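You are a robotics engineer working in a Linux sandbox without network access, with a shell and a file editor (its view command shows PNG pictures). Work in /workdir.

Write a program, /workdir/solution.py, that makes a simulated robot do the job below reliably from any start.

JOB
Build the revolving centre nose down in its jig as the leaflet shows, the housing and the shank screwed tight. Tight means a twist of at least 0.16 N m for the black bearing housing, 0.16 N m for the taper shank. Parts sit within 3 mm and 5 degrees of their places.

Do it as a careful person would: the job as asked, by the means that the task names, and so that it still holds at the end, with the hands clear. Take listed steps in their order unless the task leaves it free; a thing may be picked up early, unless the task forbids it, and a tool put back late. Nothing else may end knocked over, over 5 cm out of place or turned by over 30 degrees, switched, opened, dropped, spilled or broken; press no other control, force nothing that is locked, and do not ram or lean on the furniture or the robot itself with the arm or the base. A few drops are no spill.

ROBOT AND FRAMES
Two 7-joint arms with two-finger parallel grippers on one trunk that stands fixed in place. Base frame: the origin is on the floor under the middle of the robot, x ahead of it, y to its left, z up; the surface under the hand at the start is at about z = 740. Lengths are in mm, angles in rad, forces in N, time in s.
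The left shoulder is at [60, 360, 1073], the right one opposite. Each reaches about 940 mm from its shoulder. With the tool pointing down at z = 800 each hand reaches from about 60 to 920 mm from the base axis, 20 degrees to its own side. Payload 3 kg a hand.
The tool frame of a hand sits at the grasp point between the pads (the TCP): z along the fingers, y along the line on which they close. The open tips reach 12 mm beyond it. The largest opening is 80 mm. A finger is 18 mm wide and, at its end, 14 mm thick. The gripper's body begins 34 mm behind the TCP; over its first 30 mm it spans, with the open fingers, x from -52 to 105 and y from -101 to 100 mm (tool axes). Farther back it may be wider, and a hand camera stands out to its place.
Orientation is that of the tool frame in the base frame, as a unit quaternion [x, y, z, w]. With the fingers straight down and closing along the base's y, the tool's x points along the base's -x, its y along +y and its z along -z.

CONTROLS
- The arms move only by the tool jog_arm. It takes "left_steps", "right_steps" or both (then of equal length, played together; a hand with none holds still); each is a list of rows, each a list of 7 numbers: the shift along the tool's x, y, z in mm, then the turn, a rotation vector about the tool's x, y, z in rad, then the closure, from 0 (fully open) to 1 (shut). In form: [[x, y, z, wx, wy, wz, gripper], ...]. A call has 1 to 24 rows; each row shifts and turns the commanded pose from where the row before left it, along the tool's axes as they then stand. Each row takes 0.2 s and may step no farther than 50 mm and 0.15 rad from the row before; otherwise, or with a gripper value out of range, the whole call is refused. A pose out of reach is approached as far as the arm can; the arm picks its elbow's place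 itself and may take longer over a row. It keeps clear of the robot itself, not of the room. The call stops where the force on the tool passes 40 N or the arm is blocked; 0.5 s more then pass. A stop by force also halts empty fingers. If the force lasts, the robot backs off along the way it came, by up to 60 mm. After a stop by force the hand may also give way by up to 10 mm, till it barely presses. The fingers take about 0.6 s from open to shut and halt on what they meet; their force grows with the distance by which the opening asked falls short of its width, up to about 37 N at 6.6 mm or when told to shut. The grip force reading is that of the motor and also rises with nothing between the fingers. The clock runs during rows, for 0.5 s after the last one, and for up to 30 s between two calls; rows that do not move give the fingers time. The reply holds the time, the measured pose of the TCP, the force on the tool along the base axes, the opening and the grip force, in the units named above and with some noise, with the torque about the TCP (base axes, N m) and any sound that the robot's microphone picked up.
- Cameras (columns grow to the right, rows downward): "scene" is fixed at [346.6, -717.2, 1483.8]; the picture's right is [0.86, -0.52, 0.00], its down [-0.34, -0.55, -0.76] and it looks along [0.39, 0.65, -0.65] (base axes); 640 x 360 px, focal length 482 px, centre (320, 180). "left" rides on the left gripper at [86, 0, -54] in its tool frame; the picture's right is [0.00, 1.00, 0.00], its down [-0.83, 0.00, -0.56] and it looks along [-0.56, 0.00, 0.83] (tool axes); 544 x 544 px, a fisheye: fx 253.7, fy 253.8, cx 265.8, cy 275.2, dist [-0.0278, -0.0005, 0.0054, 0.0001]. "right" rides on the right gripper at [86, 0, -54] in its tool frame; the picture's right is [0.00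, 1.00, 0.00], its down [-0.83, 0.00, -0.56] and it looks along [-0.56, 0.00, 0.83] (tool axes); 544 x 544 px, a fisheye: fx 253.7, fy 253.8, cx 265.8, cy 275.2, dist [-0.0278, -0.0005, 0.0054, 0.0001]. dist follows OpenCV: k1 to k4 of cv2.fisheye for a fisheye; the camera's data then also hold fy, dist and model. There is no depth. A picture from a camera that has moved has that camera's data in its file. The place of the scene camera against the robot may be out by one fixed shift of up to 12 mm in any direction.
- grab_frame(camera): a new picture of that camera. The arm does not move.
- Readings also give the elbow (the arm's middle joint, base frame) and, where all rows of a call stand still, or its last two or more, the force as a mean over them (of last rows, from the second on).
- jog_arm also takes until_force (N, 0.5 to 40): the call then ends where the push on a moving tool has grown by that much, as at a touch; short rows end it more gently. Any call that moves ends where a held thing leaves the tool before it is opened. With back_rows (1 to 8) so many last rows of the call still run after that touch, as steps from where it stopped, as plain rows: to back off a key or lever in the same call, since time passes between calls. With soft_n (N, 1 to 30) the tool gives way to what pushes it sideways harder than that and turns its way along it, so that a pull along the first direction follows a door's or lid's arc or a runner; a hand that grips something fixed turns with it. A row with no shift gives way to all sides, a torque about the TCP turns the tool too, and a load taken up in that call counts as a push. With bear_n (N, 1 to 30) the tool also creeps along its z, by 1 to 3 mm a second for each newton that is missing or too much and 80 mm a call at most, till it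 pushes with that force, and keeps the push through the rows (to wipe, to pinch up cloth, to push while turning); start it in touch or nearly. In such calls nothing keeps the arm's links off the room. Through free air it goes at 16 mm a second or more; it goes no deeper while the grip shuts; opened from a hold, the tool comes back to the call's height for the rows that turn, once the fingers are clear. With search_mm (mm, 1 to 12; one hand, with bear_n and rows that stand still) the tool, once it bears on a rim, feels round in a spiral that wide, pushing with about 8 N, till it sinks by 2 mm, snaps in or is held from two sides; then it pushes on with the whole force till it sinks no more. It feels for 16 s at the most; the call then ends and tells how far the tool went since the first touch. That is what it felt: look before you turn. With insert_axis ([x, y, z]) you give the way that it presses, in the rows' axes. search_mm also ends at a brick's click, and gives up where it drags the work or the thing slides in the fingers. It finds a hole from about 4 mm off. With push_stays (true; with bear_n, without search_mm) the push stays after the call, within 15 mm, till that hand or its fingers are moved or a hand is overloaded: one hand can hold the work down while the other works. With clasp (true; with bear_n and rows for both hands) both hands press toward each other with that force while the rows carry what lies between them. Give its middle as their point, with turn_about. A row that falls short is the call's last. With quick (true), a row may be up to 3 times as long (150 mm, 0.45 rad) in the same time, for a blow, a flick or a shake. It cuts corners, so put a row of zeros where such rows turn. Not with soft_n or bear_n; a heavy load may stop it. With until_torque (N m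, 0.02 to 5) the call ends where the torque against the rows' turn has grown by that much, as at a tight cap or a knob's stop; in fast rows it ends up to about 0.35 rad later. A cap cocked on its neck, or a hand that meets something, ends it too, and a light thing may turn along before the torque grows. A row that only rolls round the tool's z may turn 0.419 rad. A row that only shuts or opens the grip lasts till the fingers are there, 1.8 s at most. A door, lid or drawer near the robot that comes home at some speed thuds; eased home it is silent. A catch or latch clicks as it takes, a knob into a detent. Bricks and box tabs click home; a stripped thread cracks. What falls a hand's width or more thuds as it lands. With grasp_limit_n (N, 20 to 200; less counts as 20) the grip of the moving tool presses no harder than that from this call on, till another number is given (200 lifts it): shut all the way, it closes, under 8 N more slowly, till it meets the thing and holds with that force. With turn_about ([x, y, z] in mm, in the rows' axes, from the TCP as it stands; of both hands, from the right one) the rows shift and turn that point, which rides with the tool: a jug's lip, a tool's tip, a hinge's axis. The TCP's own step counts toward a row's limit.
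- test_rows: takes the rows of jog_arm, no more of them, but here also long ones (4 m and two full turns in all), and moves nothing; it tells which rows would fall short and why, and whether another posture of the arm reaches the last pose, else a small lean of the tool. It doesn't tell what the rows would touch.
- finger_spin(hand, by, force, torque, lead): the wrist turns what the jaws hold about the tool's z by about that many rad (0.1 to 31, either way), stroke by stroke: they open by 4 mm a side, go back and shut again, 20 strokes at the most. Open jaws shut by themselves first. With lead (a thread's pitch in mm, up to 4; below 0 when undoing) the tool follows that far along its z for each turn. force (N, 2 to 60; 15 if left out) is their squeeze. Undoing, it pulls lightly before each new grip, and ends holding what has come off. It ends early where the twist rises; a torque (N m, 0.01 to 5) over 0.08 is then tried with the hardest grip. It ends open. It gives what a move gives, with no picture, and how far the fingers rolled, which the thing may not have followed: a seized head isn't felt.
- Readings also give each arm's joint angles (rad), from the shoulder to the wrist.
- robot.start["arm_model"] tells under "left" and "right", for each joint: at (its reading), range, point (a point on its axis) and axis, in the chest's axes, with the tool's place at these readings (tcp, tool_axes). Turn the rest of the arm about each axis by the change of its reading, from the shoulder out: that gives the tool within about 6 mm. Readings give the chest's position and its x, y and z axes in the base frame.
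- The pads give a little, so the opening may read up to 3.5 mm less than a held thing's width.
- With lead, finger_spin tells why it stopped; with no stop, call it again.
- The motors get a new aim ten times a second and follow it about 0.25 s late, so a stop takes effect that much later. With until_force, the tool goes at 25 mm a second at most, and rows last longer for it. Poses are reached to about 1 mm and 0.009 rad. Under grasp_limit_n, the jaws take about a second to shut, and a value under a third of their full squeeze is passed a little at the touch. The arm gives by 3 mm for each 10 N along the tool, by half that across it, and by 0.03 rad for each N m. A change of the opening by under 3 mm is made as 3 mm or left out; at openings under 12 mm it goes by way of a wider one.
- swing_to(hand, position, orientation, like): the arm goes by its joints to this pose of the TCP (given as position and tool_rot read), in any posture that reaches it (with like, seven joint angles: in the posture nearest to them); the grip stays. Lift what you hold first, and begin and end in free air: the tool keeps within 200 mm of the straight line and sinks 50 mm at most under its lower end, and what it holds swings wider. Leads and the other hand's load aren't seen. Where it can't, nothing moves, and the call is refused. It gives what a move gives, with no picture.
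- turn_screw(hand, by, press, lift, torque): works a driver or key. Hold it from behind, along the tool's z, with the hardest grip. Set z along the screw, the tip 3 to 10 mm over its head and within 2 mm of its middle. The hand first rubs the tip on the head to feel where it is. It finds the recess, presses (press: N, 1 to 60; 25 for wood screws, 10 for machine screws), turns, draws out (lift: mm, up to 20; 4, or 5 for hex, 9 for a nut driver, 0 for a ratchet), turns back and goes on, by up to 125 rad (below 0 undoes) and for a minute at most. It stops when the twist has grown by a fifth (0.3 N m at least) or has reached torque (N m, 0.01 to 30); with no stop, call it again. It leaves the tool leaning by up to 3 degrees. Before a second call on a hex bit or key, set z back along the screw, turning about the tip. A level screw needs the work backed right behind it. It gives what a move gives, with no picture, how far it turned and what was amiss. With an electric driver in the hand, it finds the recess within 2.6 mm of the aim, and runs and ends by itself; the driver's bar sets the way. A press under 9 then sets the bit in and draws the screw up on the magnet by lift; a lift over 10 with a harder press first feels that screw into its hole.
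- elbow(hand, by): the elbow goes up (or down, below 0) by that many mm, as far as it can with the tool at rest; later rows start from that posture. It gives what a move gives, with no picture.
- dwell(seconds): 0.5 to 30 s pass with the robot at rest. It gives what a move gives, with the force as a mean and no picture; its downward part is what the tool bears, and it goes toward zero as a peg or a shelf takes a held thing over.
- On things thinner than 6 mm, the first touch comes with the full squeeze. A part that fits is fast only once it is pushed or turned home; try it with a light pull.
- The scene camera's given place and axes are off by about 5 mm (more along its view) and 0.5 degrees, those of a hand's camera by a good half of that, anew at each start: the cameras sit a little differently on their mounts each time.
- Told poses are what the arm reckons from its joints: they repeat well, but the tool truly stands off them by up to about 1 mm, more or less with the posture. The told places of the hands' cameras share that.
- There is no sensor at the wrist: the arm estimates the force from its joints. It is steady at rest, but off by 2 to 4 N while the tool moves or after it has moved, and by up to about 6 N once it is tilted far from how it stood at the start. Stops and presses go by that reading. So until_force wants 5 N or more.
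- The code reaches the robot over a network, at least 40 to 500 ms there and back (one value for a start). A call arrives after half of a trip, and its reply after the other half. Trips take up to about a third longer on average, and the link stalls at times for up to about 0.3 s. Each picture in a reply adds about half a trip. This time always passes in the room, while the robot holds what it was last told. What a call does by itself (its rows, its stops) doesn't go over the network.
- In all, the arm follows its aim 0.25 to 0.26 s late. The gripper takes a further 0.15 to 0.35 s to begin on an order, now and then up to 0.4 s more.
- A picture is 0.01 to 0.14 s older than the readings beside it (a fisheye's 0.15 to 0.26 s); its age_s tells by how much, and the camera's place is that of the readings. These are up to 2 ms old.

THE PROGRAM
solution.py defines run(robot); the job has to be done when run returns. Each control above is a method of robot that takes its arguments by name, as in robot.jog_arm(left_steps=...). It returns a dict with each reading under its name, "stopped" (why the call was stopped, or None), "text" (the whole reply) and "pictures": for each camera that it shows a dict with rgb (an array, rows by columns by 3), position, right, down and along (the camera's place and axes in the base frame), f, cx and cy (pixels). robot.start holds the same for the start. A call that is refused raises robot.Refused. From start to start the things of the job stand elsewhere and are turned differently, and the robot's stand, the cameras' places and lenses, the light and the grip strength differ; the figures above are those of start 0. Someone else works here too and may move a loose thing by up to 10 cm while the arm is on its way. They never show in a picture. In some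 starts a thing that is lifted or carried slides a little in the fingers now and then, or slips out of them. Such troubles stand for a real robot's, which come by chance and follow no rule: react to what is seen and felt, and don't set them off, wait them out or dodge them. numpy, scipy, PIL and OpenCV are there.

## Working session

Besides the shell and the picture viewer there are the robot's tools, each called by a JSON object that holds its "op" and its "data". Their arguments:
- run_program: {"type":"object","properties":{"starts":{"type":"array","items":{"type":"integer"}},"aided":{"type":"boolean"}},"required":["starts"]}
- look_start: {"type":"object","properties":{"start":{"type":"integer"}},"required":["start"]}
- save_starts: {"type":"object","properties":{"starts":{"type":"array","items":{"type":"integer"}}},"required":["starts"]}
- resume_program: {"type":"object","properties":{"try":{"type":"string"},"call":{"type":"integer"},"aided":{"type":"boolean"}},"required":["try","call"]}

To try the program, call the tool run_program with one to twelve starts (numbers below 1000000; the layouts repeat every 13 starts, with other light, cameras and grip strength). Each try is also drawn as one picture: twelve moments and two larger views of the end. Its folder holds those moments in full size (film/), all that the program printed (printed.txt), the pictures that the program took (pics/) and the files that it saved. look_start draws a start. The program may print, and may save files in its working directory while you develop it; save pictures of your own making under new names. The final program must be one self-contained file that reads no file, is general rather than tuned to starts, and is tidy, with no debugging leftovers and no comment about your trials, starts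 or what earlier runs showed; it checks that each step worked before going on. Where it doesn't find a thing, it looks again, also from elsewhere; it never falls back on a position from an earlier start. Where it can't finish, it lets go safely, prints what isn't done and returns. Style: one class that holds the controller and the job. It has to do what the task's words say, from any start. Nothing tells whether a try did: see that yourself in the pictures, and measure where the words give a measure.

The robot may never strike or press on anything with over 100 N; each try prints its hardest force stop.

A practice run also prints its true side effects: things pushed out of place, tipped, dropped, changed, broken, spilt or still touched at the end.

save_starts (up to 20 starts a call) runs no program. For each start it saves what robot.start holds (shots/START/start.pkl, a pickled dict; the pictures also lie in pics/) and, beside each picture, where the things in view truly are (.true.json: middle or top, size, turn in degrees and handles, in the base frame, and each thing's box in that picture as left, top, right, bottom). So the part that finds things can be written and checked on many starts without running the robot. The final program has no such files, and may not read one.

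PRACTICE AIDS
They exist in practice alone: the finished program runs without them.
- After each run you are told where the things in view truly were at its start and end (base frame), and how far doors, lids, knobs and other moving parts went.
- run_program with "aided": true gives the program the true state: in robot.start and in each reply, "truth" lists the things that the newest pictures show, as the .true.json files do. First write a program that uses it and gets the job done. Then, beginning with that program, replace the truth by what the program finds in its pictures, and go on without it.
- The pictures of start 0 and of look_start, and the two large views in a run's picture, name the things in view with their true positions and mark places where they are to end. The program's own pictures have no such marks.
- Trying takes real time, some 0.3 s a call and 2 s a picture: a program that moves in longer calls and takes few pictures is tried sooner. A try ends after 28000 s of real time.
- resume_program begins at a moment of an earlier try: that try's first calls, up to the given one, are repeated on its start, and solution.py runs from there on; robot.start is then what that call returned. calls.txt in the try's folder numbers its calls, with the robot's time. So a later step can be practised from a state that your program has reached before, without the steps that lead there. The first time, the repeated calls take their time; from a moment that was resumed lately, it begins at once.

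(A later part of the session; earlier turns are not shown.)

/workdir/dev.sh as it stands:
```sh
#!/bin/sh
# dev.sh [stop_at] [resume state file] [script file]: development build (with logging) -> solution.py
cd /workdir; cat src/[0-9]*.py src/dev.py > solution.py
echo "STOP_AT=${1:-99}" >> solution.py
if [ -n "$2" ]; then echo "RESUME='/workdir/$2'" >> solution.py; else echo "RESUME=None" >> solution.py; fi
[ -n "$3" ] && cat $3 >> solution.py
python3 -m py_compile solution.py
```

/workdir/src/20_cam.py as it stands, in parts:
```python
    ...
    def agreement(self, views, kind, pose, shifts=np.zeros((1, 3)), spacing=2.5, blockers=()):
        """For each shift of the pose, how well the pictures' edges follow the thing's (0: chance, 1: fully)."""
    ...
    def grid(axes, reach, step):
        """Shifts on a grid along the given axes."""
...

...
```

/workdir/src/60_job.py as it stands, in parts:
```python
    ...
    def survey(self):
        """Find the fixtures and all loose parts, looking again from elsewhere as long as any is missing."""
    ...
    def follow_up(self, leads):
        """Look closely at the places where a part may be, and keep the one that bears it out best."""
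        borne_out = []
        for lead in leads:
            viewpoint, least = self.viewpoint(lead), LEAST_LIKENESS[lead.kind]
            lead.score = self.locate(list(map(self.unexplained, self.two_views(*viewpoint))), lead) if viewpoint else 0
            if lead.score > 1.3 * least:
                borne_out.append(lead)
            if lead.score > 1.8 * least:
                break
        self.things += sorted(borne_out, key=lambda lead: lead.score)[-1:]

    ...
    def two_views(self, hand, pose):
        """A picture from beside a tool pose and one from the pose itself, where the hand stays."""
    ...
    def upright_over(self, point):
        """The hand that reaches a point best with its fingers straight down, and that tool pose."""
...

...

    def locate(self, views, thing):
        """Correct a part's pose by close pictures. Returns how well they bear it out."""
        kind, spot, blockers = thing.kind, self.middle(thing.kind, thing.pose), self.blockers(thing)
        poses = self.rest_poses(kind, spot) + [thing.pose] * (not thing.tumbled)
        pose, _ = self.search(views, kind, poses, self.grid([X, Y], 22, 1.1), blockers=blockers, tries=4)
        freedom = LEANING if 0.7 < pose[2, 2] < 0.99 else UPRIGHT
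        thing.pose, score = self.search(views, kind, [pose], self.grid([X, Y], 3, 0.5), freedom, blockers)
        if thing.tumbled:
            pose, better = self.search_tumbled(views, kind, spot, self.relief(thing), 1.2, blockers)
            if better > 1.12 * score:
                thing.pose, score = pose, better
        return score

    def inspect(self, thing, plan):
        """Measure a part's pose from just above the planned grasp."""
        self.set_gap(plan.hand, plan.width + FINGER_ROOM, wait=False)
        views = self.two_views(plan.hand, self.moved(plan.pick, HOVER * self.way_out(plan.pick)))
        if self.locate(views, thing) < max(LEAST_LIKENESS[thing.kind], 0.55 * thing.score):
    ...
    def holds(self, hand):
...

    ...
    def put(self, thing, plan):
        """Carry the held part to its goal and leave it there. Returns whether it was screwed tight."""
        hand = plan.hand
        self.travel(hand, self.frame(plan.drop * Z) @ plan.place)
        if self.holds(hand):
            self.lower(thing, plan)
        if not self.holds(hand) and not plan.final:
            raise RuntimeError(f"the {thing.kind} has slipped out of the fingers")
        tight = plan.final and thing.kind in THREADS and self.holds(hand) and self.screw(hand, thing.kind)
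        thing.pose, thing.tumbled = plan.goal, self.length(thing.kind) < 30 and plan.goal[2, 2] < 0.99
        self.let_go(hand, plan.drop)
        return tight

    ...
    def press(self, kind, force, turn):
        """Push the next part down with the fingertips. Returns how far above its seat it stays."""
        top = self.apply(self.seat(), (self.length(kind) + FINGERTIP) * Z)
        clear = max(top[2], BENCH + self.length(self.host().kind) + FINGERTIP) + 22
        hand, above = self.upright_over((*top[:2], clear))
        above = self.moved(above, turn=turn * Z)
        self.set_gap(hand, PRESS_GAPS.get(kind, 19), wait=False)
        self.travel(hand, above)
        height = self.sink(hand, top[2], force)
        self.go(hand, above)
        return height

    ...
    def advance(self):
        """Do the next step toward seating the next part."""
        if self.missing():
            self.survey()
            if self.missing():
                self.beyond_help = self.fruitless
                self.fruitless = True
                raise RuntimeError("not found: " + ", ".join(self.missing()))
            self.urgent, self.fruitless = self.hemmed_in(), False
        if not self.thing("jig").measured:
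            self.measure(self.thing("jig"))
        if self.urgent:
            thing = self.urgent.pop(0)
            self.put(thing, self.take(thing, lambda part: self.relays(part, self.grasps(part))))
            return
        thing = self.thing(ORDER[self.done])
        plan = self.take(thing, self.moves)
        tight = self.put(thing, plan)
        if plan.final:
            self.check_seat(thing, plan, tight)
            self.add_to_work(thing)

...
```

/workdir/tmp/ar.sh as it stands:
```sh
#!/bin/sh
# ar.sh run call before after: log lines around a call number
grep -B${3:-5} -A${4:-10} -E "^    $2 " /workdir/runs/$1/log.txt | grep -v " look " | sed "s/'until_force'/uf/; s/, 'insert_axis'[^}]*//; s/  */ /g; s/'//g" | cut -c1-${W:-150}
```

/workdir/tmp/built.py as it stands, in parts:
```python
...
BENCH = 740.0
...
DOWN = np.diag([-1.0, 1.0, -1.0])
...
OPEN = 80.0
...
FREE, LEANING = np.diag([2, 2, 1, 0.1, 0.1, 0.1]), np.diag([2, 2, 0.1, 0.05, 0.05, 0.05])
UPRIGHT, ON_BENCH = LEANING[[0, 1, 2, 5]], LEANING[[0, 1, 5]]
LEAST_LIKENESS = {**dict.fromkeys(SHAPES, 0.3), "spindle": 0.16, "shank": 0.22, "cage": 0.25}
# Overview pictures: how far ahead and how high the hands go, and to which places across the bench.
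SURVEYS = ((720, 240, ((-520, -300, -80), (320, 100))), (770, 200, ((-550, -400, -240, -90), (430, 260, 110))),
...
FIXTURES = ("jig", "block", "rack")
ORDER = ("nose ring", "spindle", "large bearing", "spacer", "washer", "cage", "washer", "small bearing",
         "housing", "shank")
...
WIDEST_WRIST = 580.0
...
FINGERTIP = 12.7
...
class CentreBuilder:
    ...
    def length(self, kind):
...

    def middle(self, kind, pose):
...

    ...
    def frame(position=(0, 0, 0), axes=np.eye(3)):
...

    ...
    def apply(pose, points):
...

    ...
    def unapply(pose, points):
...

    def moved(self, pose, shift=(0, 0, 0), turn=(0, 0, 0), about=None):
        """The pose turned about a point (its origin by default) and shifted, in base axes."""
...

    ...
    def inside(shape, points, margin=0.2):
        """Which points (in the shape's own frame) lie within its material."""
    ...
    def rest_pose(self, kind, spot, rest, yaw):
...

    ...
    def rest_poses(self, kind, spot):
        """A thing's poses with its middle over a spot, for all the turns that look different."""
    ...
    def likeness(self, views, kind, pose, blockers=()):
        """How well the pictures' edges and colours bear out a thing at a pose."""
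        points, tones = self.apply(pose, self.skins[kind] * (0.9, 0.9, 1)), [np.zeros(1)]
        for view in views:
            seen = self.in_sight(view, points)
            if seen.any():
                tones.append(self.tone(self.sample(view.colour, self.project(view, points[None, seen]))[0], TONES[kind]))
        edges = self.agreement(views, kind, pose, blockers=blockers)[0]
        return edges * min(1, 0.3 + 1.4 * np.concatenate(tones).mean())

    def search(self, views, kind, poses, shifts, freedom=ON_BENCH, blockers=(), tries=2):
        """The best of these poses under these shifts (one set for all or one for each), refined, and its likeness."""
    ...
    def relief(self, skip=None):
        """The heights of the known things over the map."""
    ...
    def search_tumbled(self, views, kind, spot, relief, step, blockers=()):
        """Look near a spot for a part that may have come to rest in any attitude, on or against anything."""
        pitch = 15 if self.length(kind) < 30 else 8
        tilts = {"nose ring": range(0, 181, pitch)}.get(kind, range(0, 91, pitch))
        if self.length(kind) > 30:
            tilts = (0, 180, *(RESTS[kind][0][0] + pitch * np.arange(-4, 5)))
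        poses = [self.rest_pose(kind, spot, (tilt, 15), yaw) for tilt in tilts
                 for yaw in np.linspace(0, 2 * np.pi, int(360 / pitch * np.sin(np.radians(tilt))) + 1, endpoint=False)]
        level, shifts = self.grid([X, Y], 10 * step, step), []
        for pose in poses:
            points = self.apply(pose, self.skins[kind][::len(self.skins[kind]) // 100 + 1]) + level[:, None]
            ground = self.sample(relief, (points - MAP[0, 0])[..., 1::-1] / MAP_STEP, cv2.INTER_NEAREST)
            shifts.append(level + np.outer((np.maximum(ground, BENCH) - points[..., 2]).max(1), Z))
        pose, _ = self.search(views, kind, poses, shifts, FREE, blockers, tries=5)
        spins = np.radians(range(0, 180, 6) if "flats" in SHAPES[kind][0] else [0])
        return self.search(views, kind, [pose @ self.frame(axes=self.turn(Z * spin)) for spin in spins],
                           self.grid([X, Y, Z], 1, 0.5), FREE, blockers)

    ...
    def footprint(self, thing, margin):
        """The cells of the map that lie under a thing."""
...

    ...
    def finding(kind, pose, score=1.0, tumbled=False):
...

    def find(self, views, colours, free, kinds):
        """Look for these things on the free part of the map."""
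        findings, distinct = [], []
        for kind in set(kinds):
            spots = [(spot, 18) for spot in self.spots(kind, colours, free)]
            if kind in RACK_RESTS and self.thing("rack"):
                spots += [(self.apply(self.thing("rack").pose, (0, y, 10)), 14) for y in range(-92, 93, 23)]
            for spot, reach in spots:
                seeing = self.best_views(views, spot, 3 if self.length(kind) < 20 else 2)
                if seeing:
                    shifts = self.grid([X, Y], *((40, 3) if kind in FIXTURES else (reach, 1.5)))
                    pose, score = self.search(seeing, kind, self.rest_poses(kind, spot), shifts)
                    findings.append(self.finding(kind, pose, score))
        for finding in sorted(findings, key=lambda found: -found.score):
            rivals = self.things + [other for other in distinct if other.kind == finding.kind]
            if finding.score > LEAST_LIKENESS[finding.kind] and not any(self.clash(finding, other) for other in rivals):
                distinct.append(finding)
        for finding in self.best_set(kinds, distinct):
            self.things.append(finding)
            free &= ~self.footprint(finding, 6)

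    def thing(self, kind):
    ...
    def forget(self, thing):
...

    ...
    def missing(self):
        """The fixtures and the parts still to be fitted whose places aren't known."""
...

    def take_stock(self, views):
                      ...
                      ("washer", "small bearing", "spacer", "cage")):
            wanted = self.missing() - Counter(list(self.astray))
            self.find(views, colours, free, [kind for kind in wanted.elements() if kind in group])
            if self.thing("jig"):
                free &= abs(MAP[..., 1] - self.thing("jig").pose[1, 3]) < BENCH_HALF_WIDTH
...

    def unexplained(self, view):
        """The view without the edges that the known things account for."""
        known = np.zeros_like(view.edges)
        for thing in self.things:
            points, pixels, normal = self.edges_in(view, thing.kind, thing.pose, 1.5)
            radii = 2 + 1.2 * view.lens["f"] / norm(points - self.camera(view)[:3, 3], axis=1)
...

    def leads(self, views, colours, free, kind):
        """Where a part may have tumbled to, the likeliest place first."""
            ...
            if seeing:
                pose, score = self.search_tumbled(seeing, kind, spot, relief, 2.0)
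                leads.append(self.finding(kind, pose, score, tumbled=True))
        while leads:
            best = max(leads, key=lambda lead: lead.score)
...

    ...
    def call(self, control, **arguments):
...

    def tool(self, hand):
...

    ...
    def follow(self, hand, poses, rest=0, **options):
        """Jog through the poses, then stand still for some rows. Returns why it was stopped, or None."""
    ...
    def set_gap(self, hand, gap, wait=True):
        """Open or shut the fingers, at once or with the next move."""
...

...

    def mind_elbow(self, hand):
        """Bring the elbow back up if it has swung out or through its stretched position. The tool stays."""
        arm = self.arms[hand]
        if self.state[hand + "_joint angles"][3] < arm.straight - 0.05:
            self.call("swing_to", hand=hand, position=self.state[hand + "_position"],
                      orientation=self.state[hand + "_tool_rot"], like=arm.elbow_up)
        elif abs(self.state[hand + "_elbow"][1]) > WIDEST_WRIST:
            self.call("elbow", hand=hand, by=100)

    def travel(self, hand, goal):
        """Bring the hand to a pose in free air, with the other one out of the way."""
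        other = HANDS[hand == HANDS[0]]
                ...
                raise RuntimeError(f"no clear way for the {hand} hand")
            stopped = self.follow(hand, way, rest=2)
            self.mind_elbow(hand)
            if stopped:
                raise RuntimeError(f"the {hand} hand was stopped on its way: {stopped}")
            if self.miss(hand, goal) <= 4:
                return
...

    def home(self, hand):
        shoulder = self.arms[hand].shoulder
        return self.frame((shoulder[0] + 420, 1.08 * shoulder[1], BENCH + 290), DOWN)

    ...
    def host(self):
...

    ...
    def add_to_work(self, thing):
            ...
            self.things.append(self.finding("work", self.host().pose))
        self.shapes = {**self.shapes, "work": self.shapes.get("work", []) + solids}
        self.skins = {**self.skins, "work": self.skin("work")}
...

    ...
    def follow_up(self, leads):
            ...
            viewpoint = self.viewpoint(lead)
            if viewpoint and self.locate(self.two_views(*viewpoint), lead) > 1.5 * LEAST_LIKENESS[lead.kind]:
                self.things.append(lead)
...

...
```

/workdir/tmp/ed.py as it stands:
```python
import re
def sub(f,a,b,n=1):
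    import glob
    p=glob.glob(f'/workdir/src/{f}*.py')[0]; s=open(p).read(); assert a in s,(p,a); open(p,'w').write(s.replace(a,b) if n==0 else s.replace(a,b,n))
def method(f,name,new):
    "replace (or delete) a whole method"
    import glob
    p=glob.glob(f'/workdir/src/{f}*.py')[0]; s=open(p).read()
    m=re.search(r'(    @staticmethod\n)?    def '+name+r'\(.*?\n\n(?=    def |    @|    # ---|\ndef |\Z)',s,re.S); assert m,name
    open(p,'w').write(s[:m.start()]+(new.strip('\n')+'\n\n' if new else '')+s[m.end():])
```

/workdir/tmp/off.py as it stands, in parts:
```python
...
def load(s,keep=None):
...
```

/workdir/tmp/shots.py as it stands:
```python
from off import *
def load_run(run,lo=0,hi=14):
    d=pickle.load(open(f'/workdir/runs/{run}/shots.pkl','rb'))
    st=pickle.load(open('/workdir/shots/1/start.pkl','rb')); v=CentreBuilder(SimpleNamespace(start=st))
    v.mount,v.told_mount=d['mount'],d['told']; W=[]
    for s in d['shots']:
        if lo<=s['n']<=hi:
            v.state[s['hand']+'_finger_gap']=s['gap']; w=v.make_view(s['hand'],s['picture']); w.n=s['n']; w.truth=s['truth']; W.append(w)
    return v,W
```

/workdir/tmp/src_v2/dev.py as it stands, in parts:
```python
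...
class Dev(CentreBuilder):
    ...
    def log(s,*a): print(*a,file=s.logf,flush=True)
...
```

View /workdir/runs/018_start8/film.png

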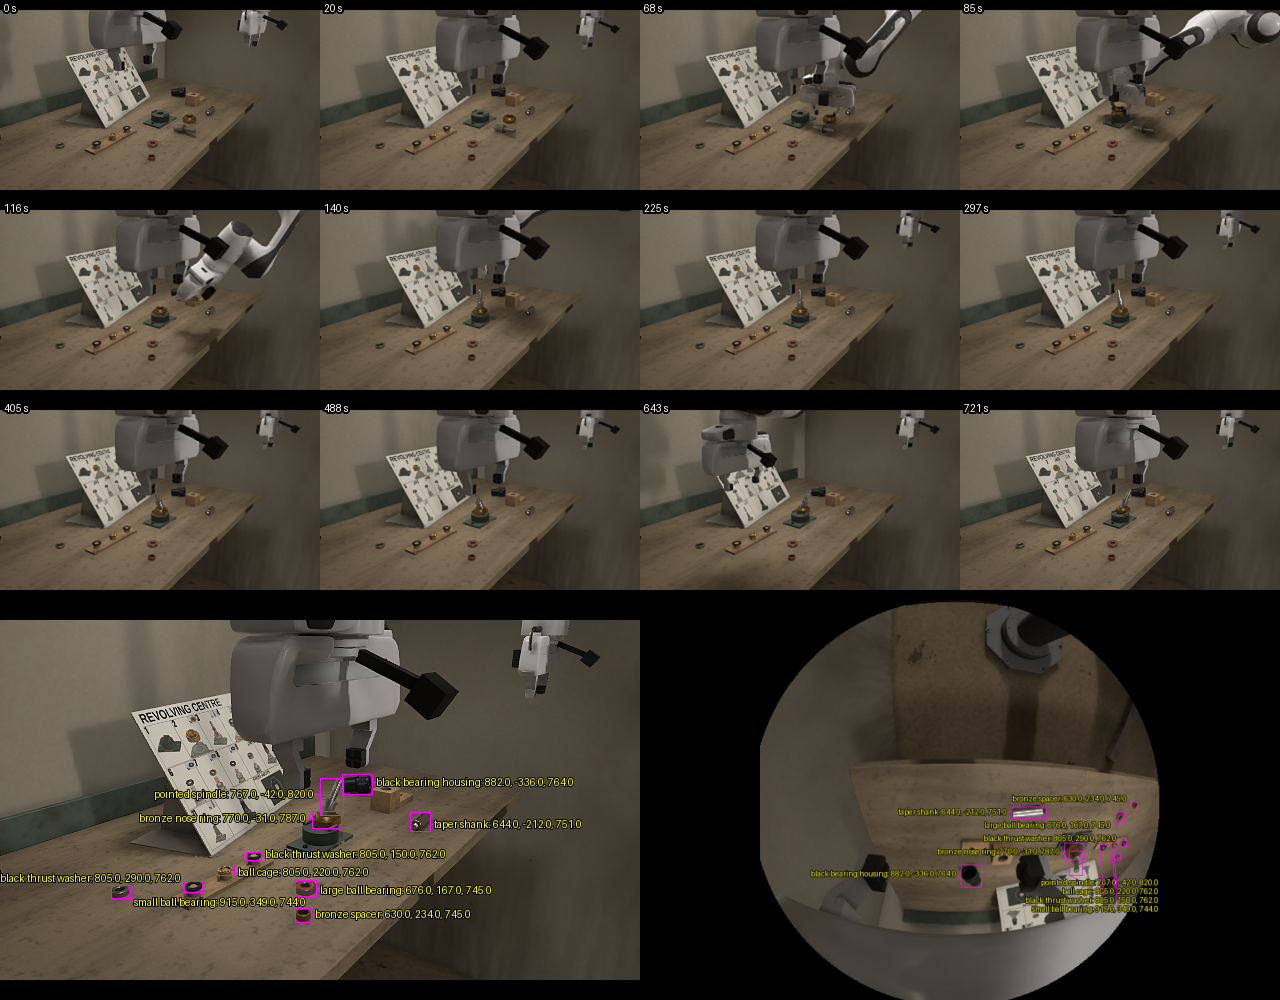

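```bash
cd /workdir; grep -h "out of reach" runs/018_start11/log.txt runs/018_start19/log.txt | sed 's/F \[.*gap//' | cut -c1-290 | sed -n '1p;5p;17p;21p'; python3 - <<'E'
import pickle,numpy as np,glob
np.set_printoptions(precision=2,suppress=True,linewidth=200)
A=pickle.load(open('runs/018_start11/arm.pkl','rb'))
for a in A:
    if a[1]=='right' and (a[0] in range(316,332) or a[0]%12==0 and a[0]<400): print(a[0],np.array(a[2]),np.array(a[3]).round())
for f in sorted(glob.glob('runs/01[78]*/arm.pkl')):
    A=pickle.load(open(f,'rb'))
    o=f[5:16]
    for h in('right','left'):
        q=np.array([a[2] for a in A if a[1]==h]); e=np.array([a[3] for a in A if a[1]==h])
        o+=f' {h[0]} q1 {q[:,0].min():.1f} {q[:,0].max():.1f} q3 {q[:,2].min():.1f} {q[:,2].max():.1f} q5 {abs(q[:,4]).max():.1f} ey {abs(e[:,1]).max():.0f} ez {e[:,2].min():.0f}'
    print(o)
E
```

```text
    326 R 18  t1105 [770.1, -90.5, 959.6] 0d  79.9 0.1   right hand out of reach, approached as far as the arm can: row 1 (row 1: joint 1 at its end (1 is at the shoulder); short by 10.0 mm and 0.0 rad)
    384 R 18  t1289 [768.9, -90.6, 982.3] 0d  79.9 0.0   right hand out of reach, approached as far as the arm can: row 2 (row 2: joint 1 at its end (1 is at the shoulder); short by 19.0 mm and 0.0 rad)
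    266 R 7  t765 [840.3, -221.7, 814.5] 0d  80.0 0.0   right hand out of reach, approached as far as the arm can: row 4 (row 4: joint 1 at its end (1 is at the shoulder); short by 8.0 mm and 0.0 rad)
    273 R 18  t772 [840.3, -219.9, 940.5] 1d  80.0 0.0   right hand out of reach, approached as far as the arm can: row 3 (row 3: joint 1 at its end (1 is at the shoulder); short by 20.0 mm and 0.0 rad)
24 [ 0.22  1.1   0.07  0.93 -0.08  1.11  0.29] [ 370. -285. 1143.]
36 [ 0.03  0.59  0.28  2.01 -0.29  0.57 -0.62] [ 302. -329. 1290.]
48 [-0.14  1.04 -0.07  1.12 -0.23  1.6  -0.42] [ 370. -410. 1162.]
60 [-0.27  1.06  0.65  1.42  0.35  0.72 -1.76] [ 370. -393. 1169.]
84 [ 0.36  0.86 -0.03  1.25  0.02  1.03  0.33] [ 335. -260. 1217.]
96 [ 0.22  0.89  0.17  1.23 -0.15  1.04 -0.64] [ 346. -281. 1210.]
120 [ 0.11  1.29 -0.14  0.72  0.13  0.44  0.02] [ 386. -335. 1081.]
132 [ 0.16 -0.34 -0.22  2.54 -0.09  0.94  0.  ] [  34. -383. 1398.]
180 [ 0.45 -0.38 -0.51  2.53 -0.22  0.95  0.11] [  32. -418. 1393.]
192 [ 0.1   1.31 -0.29  0.71  0.45  0.47 -0.21] [ 386. -350. 1078.]
216 [ 0.54  0.84 -0.3   1.24  0.25  1.1  -0.83] [ 319. -232. 1225.]
264 [ 0.18  1.36 -0.55  0.67  0.81  0.53 -0.34] [ 386. -345. 1070.]
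288 [ 0.79  0.96 -0.72  1.21  0.62  1.19 -0.98] [ 305. -188. 1204.]
312 [ 2.87 -1.46 -2.21  0.65 -1.24  0.63  0.42] [ 386. -382. 1059.]
316 [ 2.83 -1.37 -2.19  0.73 -1.24  0.68  0.44] [ 384. -394. 1088.]
317 [ 2.19 -1.08 -2.02  1.29 -0.96  1.33  0.15] [ 292. -557. 1191.]
319 [ 2.31 -1.04 -1.98  1.43 -0.96  1.29  0.4 ] [ 311. -522. 1205.]
321 [ 2.56 -1.06 -1.99  1.38 -0.97  1.31  0.61] [ 346. -456. 1199.]
323 [ 2.85 -1.35 -1.71  1.09 -1.31  1.56  0.79] [ 381. -369. 1132.]
326 [ 2.86 -1.38 -1.61  1.07 -1.39  1.63  0.79] [ 382. -368. 1130.]
327 [ 2.86 -1.37 -1.6   1.07 -1.38  1.64  0.8 ] [ 381. -368. 1134.]
328 [ 2.86 -1.33 -1.63  1.06 -1.33  1.63  0.79] [ 379. -366. 1142.]
329 [ 2.86 -1.32 -1.63  1.05 -1.33  1.64  0.79] [ 378. -366. 1146.]
330 [ 2.86 -1.32 -1.63  1.05 -1.33  1.64  0.79] [ 378. -366. 1146.]
331 [ 1.73 -1.38 -1.51  1.76 -1.36  1.59  0.36] [ 190. -652. 1139.]
336 [ 2.34 -0.92 -1.8   1.83 -0.96  1.23  0.84] [ 300. -492. 1250.]
384 [ 2.86 -1.38 -1.55  1.06 -1.41  1.68  0.78] [ 381. -366. 1134.]
017_start1/ r q1 -0.6 0.8 q3 -0.3 0.8 q5 1.2 ey 509 ez 1050 l q1 -0.6 0.4 q3 -0.2 0.6 q5 1.0 ey 377 ez 1034
017_start12 r q1 -1.1 0.7 q3 -0.3 0.9 q5 1.0 ey 604 ez 1039 l q1 0.1 0.4 q3 -0.2 0.0 q5 0.1 ey 376 ez 1292
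017_start3/ r q1 -0.6 0.9 q3 -0.7 0.7 q5 1.0 ey 495 ez 1104 l q1 -0.3 0.6 q3 -0.3 0.6 q5 0.4 ey 398 ez 1094
017_start4/ r q1 -0.8 0.8 q3 -0.3 0.8 q5 1.4 ey 536 ez 1045 l q1 -1.0 0.8 q3 -0.1 1.0 q5 1.3 ey 373 ez 1081
017_start6/ r q1 -0.9 0.5 q3 -0.3 0.8 q5 1.5 ey 569 ez 1040 l q1 -0.2 0.5 q3 -0.2 0.4 q5 0.7 ey 372 ez 1076
017_start7/ r q1 -1.0 0.5 q3 -0.3 0.8 q5 1.3 ey 582 ez 1042 l q1 -0.8 0.5 q3 -0.1 0.8 q5 1.0 ey 373 ez 1067
018_start10 r q1 -0.6 0.8 q3 -0.4 0.8 q5 0.8 ey 495 ez 1066 l q1 -0.7 0.4 q3 -0.2 0.7 q5 1.2 ey 443 ez 1095
018_start11 r q1 -0.4 2.9 q3 -2.7 0.7 q5 1.8 ey 653 ez 1042 l q1 -2.1 0.4 q3 -0.1 2.1 q5 1.0 ey 567 ez 1067
018_start13 r q1 -0.7 0.9 q3 -0.7 0.8 q5 0.8 ey 525 ez 1063 l q1 -0.2 0.9 q3 -0.3 0.4 q5 0.8 ey 392 ez 1064
018_start15 r q1 -0.1 2.9 q3 -2.0 0.1 q5 1.1 ey 598 ez 1133 l q1 -2.2 0.3 q3 -0.1 2.2 q5 1.1 ey 516 ez 1059
018_start18 r q1 -0.2 2.1 q3 -2.2 0.3 q5 1.2 ey 507 ez 1083 l q1 0.0 2.9 q3 -2.1 0.1 q5 1.1 ey 667 ez 1088
018_start19 r q1 -0.4 2.9 q3 -2.5 0.7 q5 1.9 ey 654 ez 1043 l q1 -0.0 2.9 q3 -2.1 0.3 q5 1.0 ey 635 ez 1114
018_start8/ r q1 -0.4 0.7 q3 -0.4 0.9 q5 1.4 ey 449 ez 1091 l q1 -0.0 0.8 q3 -0.7 0.1 q5 0.4 ey 454 ez 1147
018_start9/ r q1 -0.2 2.9 q3 -2.2 0.5 q5 0.9 ey 569 ez 1021 l q1 -0.0 0.7 q3 -0.4 0.2 q5 0.2 ey 401 ez 1050
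```

```bash
cd /workdir; tmp/ar.sh 018_start18 66 16 9 | grep -E "fit|!!|plan|>"; tmp/ar.sh 018_start18 401 12 3; sed -n '/TEST DROP spindle/,/done=2/p' runs/018_start19/log.txt | grep -E "fit|!!|plan|<" | sed 's/  */ /g' | cut -c1-150 | head -16;  grep -h "left the tool" runs/01[3678]*/log.txt | grep -v '!!' | sed 's/  */ /g' | cut -c1-140
```

```text
 fit#7 nose ring [ 773.2 -161.52 751. ] d [ 1.1 -19.87 0. ] tilt 0.0 score 0.04 true [770.0, -159.0, 787.0] tilt 0 yaw 89.0
 fit#8 nose ring [ 771.37 -165.33 751. ] d [-1.84 -3.81 -0. ] tilt 0.0 score 0.10 true [770.0, -159.0, 787.0] tilt 0 yaw 89.0
 fit#9 nose ring [ 769.28 -154.32 789. ] d [ -2.82 -12.67 34. ] tilt 15.1 score 0.28 true [770.0, -159.0, 787.0] tilt 0 yaw 89.0
 fit#10 nose ring [ 769.22 -155.63 786.38] d [-0.06 -1.31 -2.62] tilt 13.8 score 0.47 true [770.0, -159.0, 787.0] tilt 0 yaw 89.0
 fit#11 nose ring [ 774.16 -156.41 751. ] d [13.31 21.56 0. ] tilt 0.0 score 0.01 true [770.0, -159.0, 787.0] tilt 0 yaw 89.0
 fit#12 nose ring [ 775.36 -151.9 751. ] d [ 1.2 4.5 -0. ] tilt 0.0 score 0.23 true [770.0, -159.0, 787.0] tilt 0 yaw 89.0
 fit#13 nose ring [ 760.75 -167.01 801.67] d [-0.1 10.96 46.67] tilt 43.4 score 0.28 true [770.0, -159.0, 787.0] tilt 0 yaw 89.0
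 fit#14 nose ring [ 760.54 -165.85 802.38] d [-0.21 1.15 0.71] tilt 41.5 score 0.29 true [770.0, -159.0, 787.0] tilt 0 yaw 89.0
 > inspect
 fit#15 nose ring [ 787.57 -175.13 751. ] d [ 19.58 -18.5 0. ] tilt 0.0 score 0.24 true [770.0, -159.0, 787.0] tilt 0 yaw 89.0
 fit#16 nose ring [ 789.61 -169.7 751.01] d [2.04 5.43 0.01] tilt 0.0 score 0.39 true [770.0, -159.0, 787.0] tilt 0 yaw 89.0
 fit#17 nose ring [ 775.51 -160.37 791.51] d [ 7.52 -3.73 36.51] tilt 16.0 score 0.23 true [770.0, -159.0, 787.0] tilt 0 yaw 89.0
 fit#18 nose ring [ 774.06 -160.61 791.89] d [-1.45 -0.24 0.38] tilt 15.6 score 0.25 true [770.0, -159.0, 787.0] tilt 0 yaw 89.0
 plan 5.8s None
 !! trouble there is no way to take the nose ring
 > recover
 > let_go
 395 R 7 t1501 [765.2, -157.9, 840.1] 10d F [-0.4, 1.0, -1.4] gap 67.1 0.1 
 fit#171 nose ring [ 790.29 -166.49 751. ] d [22.72 -8.46 0. ] tilt 0.0 score 0.08 true [770.0, -159.0, 787.0] tilt 0 yaw 89.0
 fit#172 nose ring [ 785.67 -163.6 751. ] d [-4.62 2.89 -0. ] tilt 0.0 score 0.06 true [770.0, -159.0, 787.0] tilt 0 yaw 89.0
 fit#173 nose ring [ 768.47 -157.49 794.2 ] d [ 0.9 0.54 39.2 ] tilt 12.2 score 0.44 true [770.0, -159.0, 787.0] tilt 0 yaw 89.0
 fit#174 nose ring [ 768.7 -158.38 793.14] d [ 0.23 -0.9 -1.06] tilt 11.0 score 0.56 true [770.0, -159.0, 787.0] tilt 0 yaw 89.0
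 plan 1.2s right 11>0 w50 cost 0.7 final False
 > pick
 398 R 17 t1509 [774.2, -156.5, 846.3] 11d F [-0.4, 0.4, -1.3] gap 58.9 0.0 
 399 R 10 {uf: 8} t1512 [770.0, -157.1, 800.5] 11d F [-1.5, -0.4, 0.4] gap 58.9 0.0 
 400 R 2 t1514 [771.6, -156.7, 801.3] 11d F [6.7, 0.7, 1.0] gap 50.3 24.9 
 401 R 3 t1515 [773.5, -155.6, 835.5] 11d F [-1.3, 2.1, -0.5] gap 0.0 6.4 STOP row 3: the held thing left the tool 
 !! trouble the nose ring did not come up with the hand
 > recover
 > let_go
 !! trouble TEST DROP spindle at [ 771. -161. 884.]
 !! leads spindle 452s [ 770 -155 822]5d 0.39 [ 826 -195 771]48d 0.08 [ 779 -131 809]77d 0.08 [ 796 -179 798]68d 0.08
 fit#7 spindle [ 774.98 -158.62 756. ] d [ 5.09 -3.22 0. ] tilt 84.0 score 0.17 true [770.0, -159.0, 819.0] tilt 8 yaw -168.0
 fit#8 spindle [ 777.81 -162.32 755.99] d [ 2.83 -3.7 -0.01] tilt 84.0 score 0.19 true [770.0, -159.0, 819.0] tilt 8 yaw -168.0
 fit#9 spindle [ 774.11 -151.99 794.56] d [ 4.22 3.42 39.56] tilt 1.9 score 0.14 true [770.0, -159.0, 819.0] tilt 8 yaw -168.0
 fit#10 spindle [ 774.1 -152. 794.33] d [-0.01 -0.02 -0.23] tilt 2.1 score 0.14 true [770.0, -159.0, 819.0] tilt 8 yaw -168.0
 fit#11 spindle [ 804.2 -181.66 756. ] d [-21.6 13.32 0. ] tilt 84.0 score 0.07 true [771.0, -173.0, 807.0] tilt 20 yaw -176.0
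 fit#12 spindle [ 804.01 -179.2 755.98] d [-0.19 2.46 -0.02] tilt 84.0 score 0.07 true [771.0, -173.0, 807.0] tilt 20 yaw -176.0
 fit#13 spindle [ 825.1 -189.39 770. ] d [-0.69 5.59 15. ] tilt 51.3 score 0.03 true [771.0, -173.0, 807.0] tilt 20 yaw -176.0
 fit#14 spindle [ 825.24 -189.37 769.73] d [ 0.14 0.03 -0.27] tilt 51.4 score 0.03 true [771.0, -173.0, 807.0] tilt 20 yaw -176.0
 fit#15 spindle [ 787.14 -119.27 756. ] d [ 8. 11.52 0. ] tilt 84.0 score 0.16 true [770.0, -160.0, 799.0] tilt 0 yaw -164.0
 fit#16 spindle [ 788.89 -117.75 756. ] d [ 1.74 1.52 -0. ] tilt 84.0 score 0.17 true [770.0, -160.0, 799.0] tilt 0 yaw -164.0
 fit#17 spindle [ 770.2 -142.07 804.51] d [ -8.95 -11.28 49.51] tilt 75.6 score 0.04 true [770.0, -160.0, 799.0] tilt 0 yaw -164.0
 fit#18 spindle [ 769.14 -142.33 803.44] d [-1.06 -0.25 -1.06] tilt 74.6 score 0.06 true [770.0, -160.0, 799.0] tilt 0 yaw -164.0
 !! leads spindle 308s [ 769 -158 800]2d 0.26 [728 -97 769]51d 0.09 [ 724 -170 795]64d 0.08 [ 724 -193 784]50d 0.08
 fit#19 spindle [ 769.77 -161.41 756. ] d [ 0.56 -3.15 0. ] tilt 84.0 score 0.26 true [770.0, -160.0, 799.0] tilt 0 yaw -164.0
 215 R 4 t449 [596.7, -350.1, 809.3] 52d F [-1.0, 0.5, -0.7] gap 0.0 24.8 STOP row 4: the held thing left the tool 
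 263 R 14 t542 [739.7, -158.5, 915.9] 0d F [-0.7, -0.1, -0.1] gap 0.0 32.7 STOP row 10: the held thing left the tool 
 85 L 18 t195 [720.3, 367.4, 878.2] 0d F [0.8, 0.8, 1.0] gap 7.7 0.2 STOP row 4: the held thing left the tool 
 82 R 24 t215 [784.5, -154.6, 863.7] 31d F [1.5, 0.1, -0.2] gap 0.0 23.2 STOP row 4: the held thing left the tool 
 193 L 18 t517 [781.7, 66.5, 894.5] 0d F [-0.4, -0.3, -0.3] gap 0.0 23.4 STOP row 12: the held thing left the tool heard: thud
 296 R 14 t826 [711.4, 15.6, 877.5] 0d F [2.5, -0.8, -1.2] gap 0.0 22.7 STOP row 9: the held thing left the tool heard: thud
 361 R 17 t1046 [857.2, -343.3, 863.1] 12d F [-0.4, -1.0, 0.2] gap 0.0 30.0 STOP row 5: the held thing left the tool heard: thud
 415 R 22 t1173 [632.6, -295.8, 849.8] 46d F [-0.6, -1.9, 1.6] gap 0.0 32.2 STOP row 4: the held thing left the tool heard: thud
 401 R 3 t1515 [773.5, -155.6, 835.5] 11d F [-1.3, 2.1, -0.5] gap 0.0 6.4 STOP row 3: the held thing left the tool 
 44 R 4 t109 [632.4, 77.5, 801.6] 0d F [0.3, -1.9, -1.8] gap 17.4 0.1 STOP row 4: the held thing left the tool 
```

```bash
cd /workdir/tmp; cat > e6.py <<'E'
from ed import *
# finding
sub('30','''        edges = self.agreement(views, kind, pose, blockers=blockers)[0]
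        return edges * min(1, 0.3 + 1.4 * np.concatenate(tones).mean())
''','''        edges = self.agreement(views, kind, pose, blockers=blockers)[0]
        sunk = sum(self.inside(self.shapes[other], self.unapply(place, points), 2.5).mean() for other, place in blockers)
        return edges * min(1, 0.3 + 1.4 * np.concatenate(tones).mean()) * max(0, 1 - 4 * sunk)
''')
sub('30','''                    findings.append(self.finding(kind, pose, score))
''','''                    findings.append(self.finding(kind, pose, score, tumbled=kind in self.astray))
''')
sub('30','''            self.things.append(finding)
            free &= ~self.footprint(finding, 6)
''','''            if finding.score > CONVINCING * LEAST_LIKENESS[finding.kind] or not finding.tumbled:
                self.things.append(finding)
                free &= ~self.footprint(finding, 6)
''')
sub('30','''            wanted = self.missing() - Counter(list(self.astray))
            self.find(views, colours, free, [kind for kind in wanted.elements() if kind in group])
''','''            self.find(views, colours, free, [kind for kind in self.missing().elements() if kind in group])
''')
sub('30','''    def unexplained(self, view):
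        """The view without the edges that the known things account for."""
        known = np.zeros_like(view.edges)
        for thing in self.things:
''','''    def unexplained(self, view, skip=None):
        """The view without the edges that the known things account for."""
        known = np.zeros_like(view.edges)
        for thing in (thing for thing in self.things if thing is not skip):
''')
sub('30','''                pose, score = self.search_tumbled(seeing, kind, spot, relief, 2.0)
                leads.append(self.finding(kind, pose, score, tumbled=True))
''','''                for pose, score in (self.search(seeing, kind, self.rest_poses(kind, spot), self.grid([X, Y], 20, 1.5)),
                                    self.search_tumbled(seeing, kind, spot, relief, 2.0)):
                    leads.append(self.finding(kind, pose, score, tumbled=True))
''')
sub('00','''# Overview pictures''','''CONVINCING = 1.8
# Overview pictures''')
sub('60','''self.locate(list(map(self.unexplained, self.two_views(*viewpoint))), lead)''','''self.locate(self.two_views(*viewpoint), lead)''')
sub('60','lead.score > 1.8 * least','lead.score > CONVINCING * least')
method('60','locate','''
    def locate(self, views, thing):
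        """Correct a part's pose by close pictures. Returns how well they bear it out."""
        kind, spot, blockers = thing.kind, self.middle(thing.kind, thing.pose), self.blockers(thing)
        if thing.tumbled:
            views = [self.unexplained(view, thing) for view in views]
        poses = self.rest_poses(kind, spot) + [thing.pose] * (not thing.tumbled)
        pose, _ = self.search(views, kind, poses, self.grid([X, Y], 22, 1.1), blockers=blockers, tries=4)
        freedom = LEANING if 0.7 < pose[2, 2] < 0.99 else UPRIGHT
        fits = [self.search(views, kind, [pose], self.grid([X, Y], 3, 0.5), freedom, blockers)]
        if thing.tumbled:
            unusual = (self.search_tumbled(views, kind, spot, self.relief(thing), 1.2, blockers),
                       self.search(views, kind, [thing.pose], self.grid([X, Y, Z], 4, 0.8), FREE, blockers))
            fits += [fit for fit in unusual if fit[1] > 1.12 * fits[0][1]]
        thing.pose, score = max(fits, key=lambda fit: fit[1])
        return score
''')
# moving
sub('40','''        return self.frame((shoulder[0] + 420, 1.08 * shoulder[1], BENCH + 290), DOWN)''','''        return self.frame((shoulder[0] + 580, 1.35 * shoulder[1], BENCH + 250), DOWN)''')
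method('40','mind_elbow','''
    def mind_elbow(self, hand):
        """Bring the arm back to its usual posture if its elbow has swung out or a joint has gone round the other way."""
        arm, angles = self.arms[hand], self.state[hand + "_joint angles"]
        wound_up = abs(angles[0]) > 1.9 and self.tool(hand)[2, 3] > BENCH + 190 and not self.held[hand]
        if angles[3] < arm.straight - 0.05 or wound_up:
            self.call("swing_to", hand=hand, position=self.state[hand + "_position"],
                      orientation=self.state[hand + "_tool_rot"], like=arm.elbow_up)
        elif abs(self.state[hand + "_elbow"][1]) > WIDEST_WRIST:
            self.call("elbow", hand=hand, by=100)
''')
sub('40','''        """Bring the hand to a pose in free air, with the other one out of the way."""''','''        """Bring the hand to a pose in free air, with the other one out of the way. It halts where it loses its load."""''')
sub('40','''            stopped = self.follow(hand, way, rest=2)
            self.mind_elbow(hand)
''','''            stopped = self.follow(hand, way, rest=2)
            if self.held[hand] and not self.holds(hand):
                return
            self.mind_elbow(hand)
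''')
# job
sub('60','''        if not self.holds(hand) and not plan.final:
''','''        over_seat = plan.final and norm((self.tool(hand) - plan.place)[:2, 3]) < 30
        if not self.holds(hand) and not over_seat:
''')
sub('60','''        clear = max(top[2], BENCH + self.length(self.host().kind) + FINGERTIP) + 22
''','''        clear = BENCH + self.length(self.host().kind) + self.length(kind) + FINGERTIP + 15
''')
sub('50','''self.shapes.get("work", []) + solids}''','''(self.shapes["work"] if self.done else []) + solids}''')
sub('60','''    def locate(self, views''','''    def check_nose_ring(self):
        """Without the spindle the nose ring can slide in the jig; if it has, it counts as a loose part again."""
        work = self.host()
        hand, pose = self.upright_over(self.apply(work.pose, 160 * Z))
        self.set_gap(hand, OPEN, wait=False)
        _, score = self.search(self.two_views(hand, pose), "work", [work.pose], self.grid([X, Y], 5, 0.75),
                               blockers=[("jig", work.pose)])
        if score < LEAST_LIKENESS["nose ring"]:
            self.forget(work)
            self.done, self.astray["nose ring"] = 0, work.pose[:3, 3]
            raise RuntimeError("the nose ring has left its place")

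    def locate(self, views''')
sub('60','''        if self.missing():
            self.survey()
            if self.missing():
                self.beyond_help = self.fruitless''','''        if self.done == 1:
            self.check_nose_ring()
        needed = (*FIXTURES, ORDER[self.done])
        if not all(map(self.thing, needed)):
            self.survey()
            if not all(map(self.thing, needed)):
                self.beyond_help = self.fruitless''')
E
python3 e6.py; cat > f5.py <<'E'
from shots import *
run='018_start18'
d=pickle.load(open(f'/workdir/runs/{run}/state66.pkl','rb'))
for lo,hi in ((50,66),(85,104),(388,397)):
    v,W=load_run(run,lo,hi); v.things=d['things']; W=[w for w in W if norm(w.tool[:3,3]-(770,-160,800))<125]
    for i in range(0,len(W)-1,2):
        th=v.finding('nose ring',v.rest_pose('nose ring',(772,-150),(20,50),1),tumbled=True); t=time.time()
        sc=v.locate(W[i:i+2],th); T=v.frame((770,-159,776)); U=[v.unexplained(w) for w in W[i:i+2]]
        p,s2=v.search(U,'nose ring',[T],v.grid([X,Y],3,.5),blockers=v.blockers(th))
        p,s3=v.search(W[i:i+2],'nose ring',[T],v.grid([X,Y],3,.5),blockers=v.blockers(th))
        print(W[i].n,v.middle(th.kind,th.pose),np.degrees(np.arccos(th.pose[2,2])).round(),round(sc,2),'true',round(s2,2),round(s3,2),f'{time.time()-t:.0f}s')
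E
OMP_NUM_THREADS=1 python3 f5.py
```

```text
Traceback (most recent call last):
  File "/workdir/tmp/f5.py", line 3, in <module>
    d=pickle.load(open(f'/workdir/runs/{run}/state66.pkl','rb'))
                  ~~~~^^^^^^^^^^^^^^^^^^^^^^^^^^^^^^^^^^^^^^^^^
FileNotFoundError: [Errno 2] No such file or directory: '/workdir/runs/018_start18/state66.pkl'
```

```bash
cd /workdir/tmp; ls ../runs/018_start18/ | head -20 | tr '\n' ' '; sed -i 's/state66/state68/' f5.py; OMP_NUM_THREADS=1 python3 f5.py
```

```text
arm.pkl calls.txt film film.png fits0.png fits1.png fits2.png fits3.png fits4.png fits5.png fits6.png fits7.png fits8.png fits9.png log.txt pics printed.txt shots.pkl solution.py state0.pkl 52 [ 771.72 -157.52  786.26] 169.0 0.4 true 0.56 0.73 3s
56 [ 767.67 -159.04  787.12] 169.0 0.5 true 0.58 0.78 3s
60 [ 767.91 -158.86  786.08] 167.0 0.55 true 0.59 0.74 3s
64 [ 766.95 -159.47  788.05] 165.0 0.3 true 0.49 0.6 3s
86 [ 771.34 -159.77  790.08] 12.0 0.45 true 0.57 0.73 3s
90 [ 769.31 -156.45  785.47] 178.0 0.5 true 0.52 0.76 3s
94 [ 766.81 -158.31  789.79] 10.0 0.5 true 0.58 0.77 3s
98 [ 771.56 -156.31  789.35] 163.0 0.4 true 0.54 0.73 3s
102 [ 766.86 -159.54  788.3 ] 165.0 0.33 true 0.52 0.61 3s
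388 [ 767.97 -156.06  786.41] 170.0 0.55 true 0.54 0.75 3s
392 [ 770.09 -158.09  786.45] 175.0 0.47 true 0.5 0.66 3s
```

```bash
cd /workdir/tmp; python3 - <<'E'
from ed import *
sub('30','''        for pose in poses:
            points = self.apply(pose, self.skins[kind][::len''','''        for i, pose in enumerate(poses):
            points = self.apply(pose, self.skins[kind][::len''')
sub('30','''            shifts.append(level + np.outer((np.maximum(ground, BENCH) - points[..., 2]).max(1), Z))
''','''            lifts = (np.maximum(ground, BENCH) - points[..., 2]).max(1)
            poses[i] = self.moved(pose, np.median(lifts) * Z)
            shifts.append(level + np.outer(lifts - np.median(lifts), Z))
''')
E
OMP_NUM_THREADS=1 python3 f5.py
```

```text
52 [ 769.3  -157.55  788.07] 1.0 0.56 true 0.56 0.73 3s
56 [ 769.32 -157.47  787.01] 0.0 0.58 true 0.58 0.78 3s
60 [ 769.16 -157.84  788.53] 1.0 0.6 true 0.59 0.74 3s
64 [ 769.89 -157.76  788.18] 2.0 0.53 true 0.49 0.6 4s
86 [ 769.37 -157.53  788.06] 3.0 0.57 true 0.57 0.73 3s
90 [ 769.52 -157.75  787.36] 1.0 0.53 true 0.52 0.76 4s
94 [ 769.86 -157.55  787.76] 1.0 0.59 true 0.58 0.77 3s
98 [ 769.57 -157.48  787.9 ] 1.0 0.54 true 0.54 0.73 3s
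102 [ 769.61 -157.6   788.16] 1.0 0.57 true 0.52 0.61 4s
388 [ 769.1  -157.39  787.96] 2.0 0.53 true 0.54 0.75 3s
392 [ 769.44 -158.85  789.41] 3.0 0.5 true 0.5 0.66 3s
```

```bash
cd /workdir/tmp; cat > drop.py <<'E'

# ---- practice only: let parts go on the way, to exercise the recovery
def script(v):
    rng=np.random.default_rng(int(abs(v.state['right_position'][0]*1000+v.state['left_position'][1]*10))+SEED); dropped=Counter(); put=Dev.put; follow=Dev.follow; v.armed=None
    def arm(s,thing,plan):
        if rng.random()<P_DROP.get(thing.kind,P_DROP['*']) and dropped[s.done]<1: dropped[s.done]+=1; s.armed=plan.hand
        return put(s,thing,plan)
    def faulty(s,hand,way,rest=0,**o):
        if s.armed!=hand or not s.held[hand]: return follow(s,hand,way,rest,**o)
        s.armed=None; held=s.held[hand]
        k=int(rng.integers(0,max(1,len(way)-1))); way=(way+way[-1:]*9)[:k+4]
        rows=s.rows(hand,s.tool(hand),way)
        for r in rows[k:]: r[6]=float(max(0,1-(held.width+14)/80))
        while rows:
            n=len(rows)%24 or 24
            if s.call('jog_arm',**{hand+'_steps':rows[:n]})['stopped']: break
            rows=rows[n:]
        s.set_gap(hand,0)
        m=f'TEST DROP {held.thing.kind} at {s.tool(hand)[:3,3].round()}'; print(f'[{s.n} d{s.done}]',m); s.log('  !!',m)
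        return 'test drop'
    Dev.put=arm; Dev.follow=faulty
    Dev.run(v)
SEED=0; P_DROP={'*':0.45}
E
cd ..; ./dev.sh 99 "" tmp/drop.py
```

```text
(no output)
```

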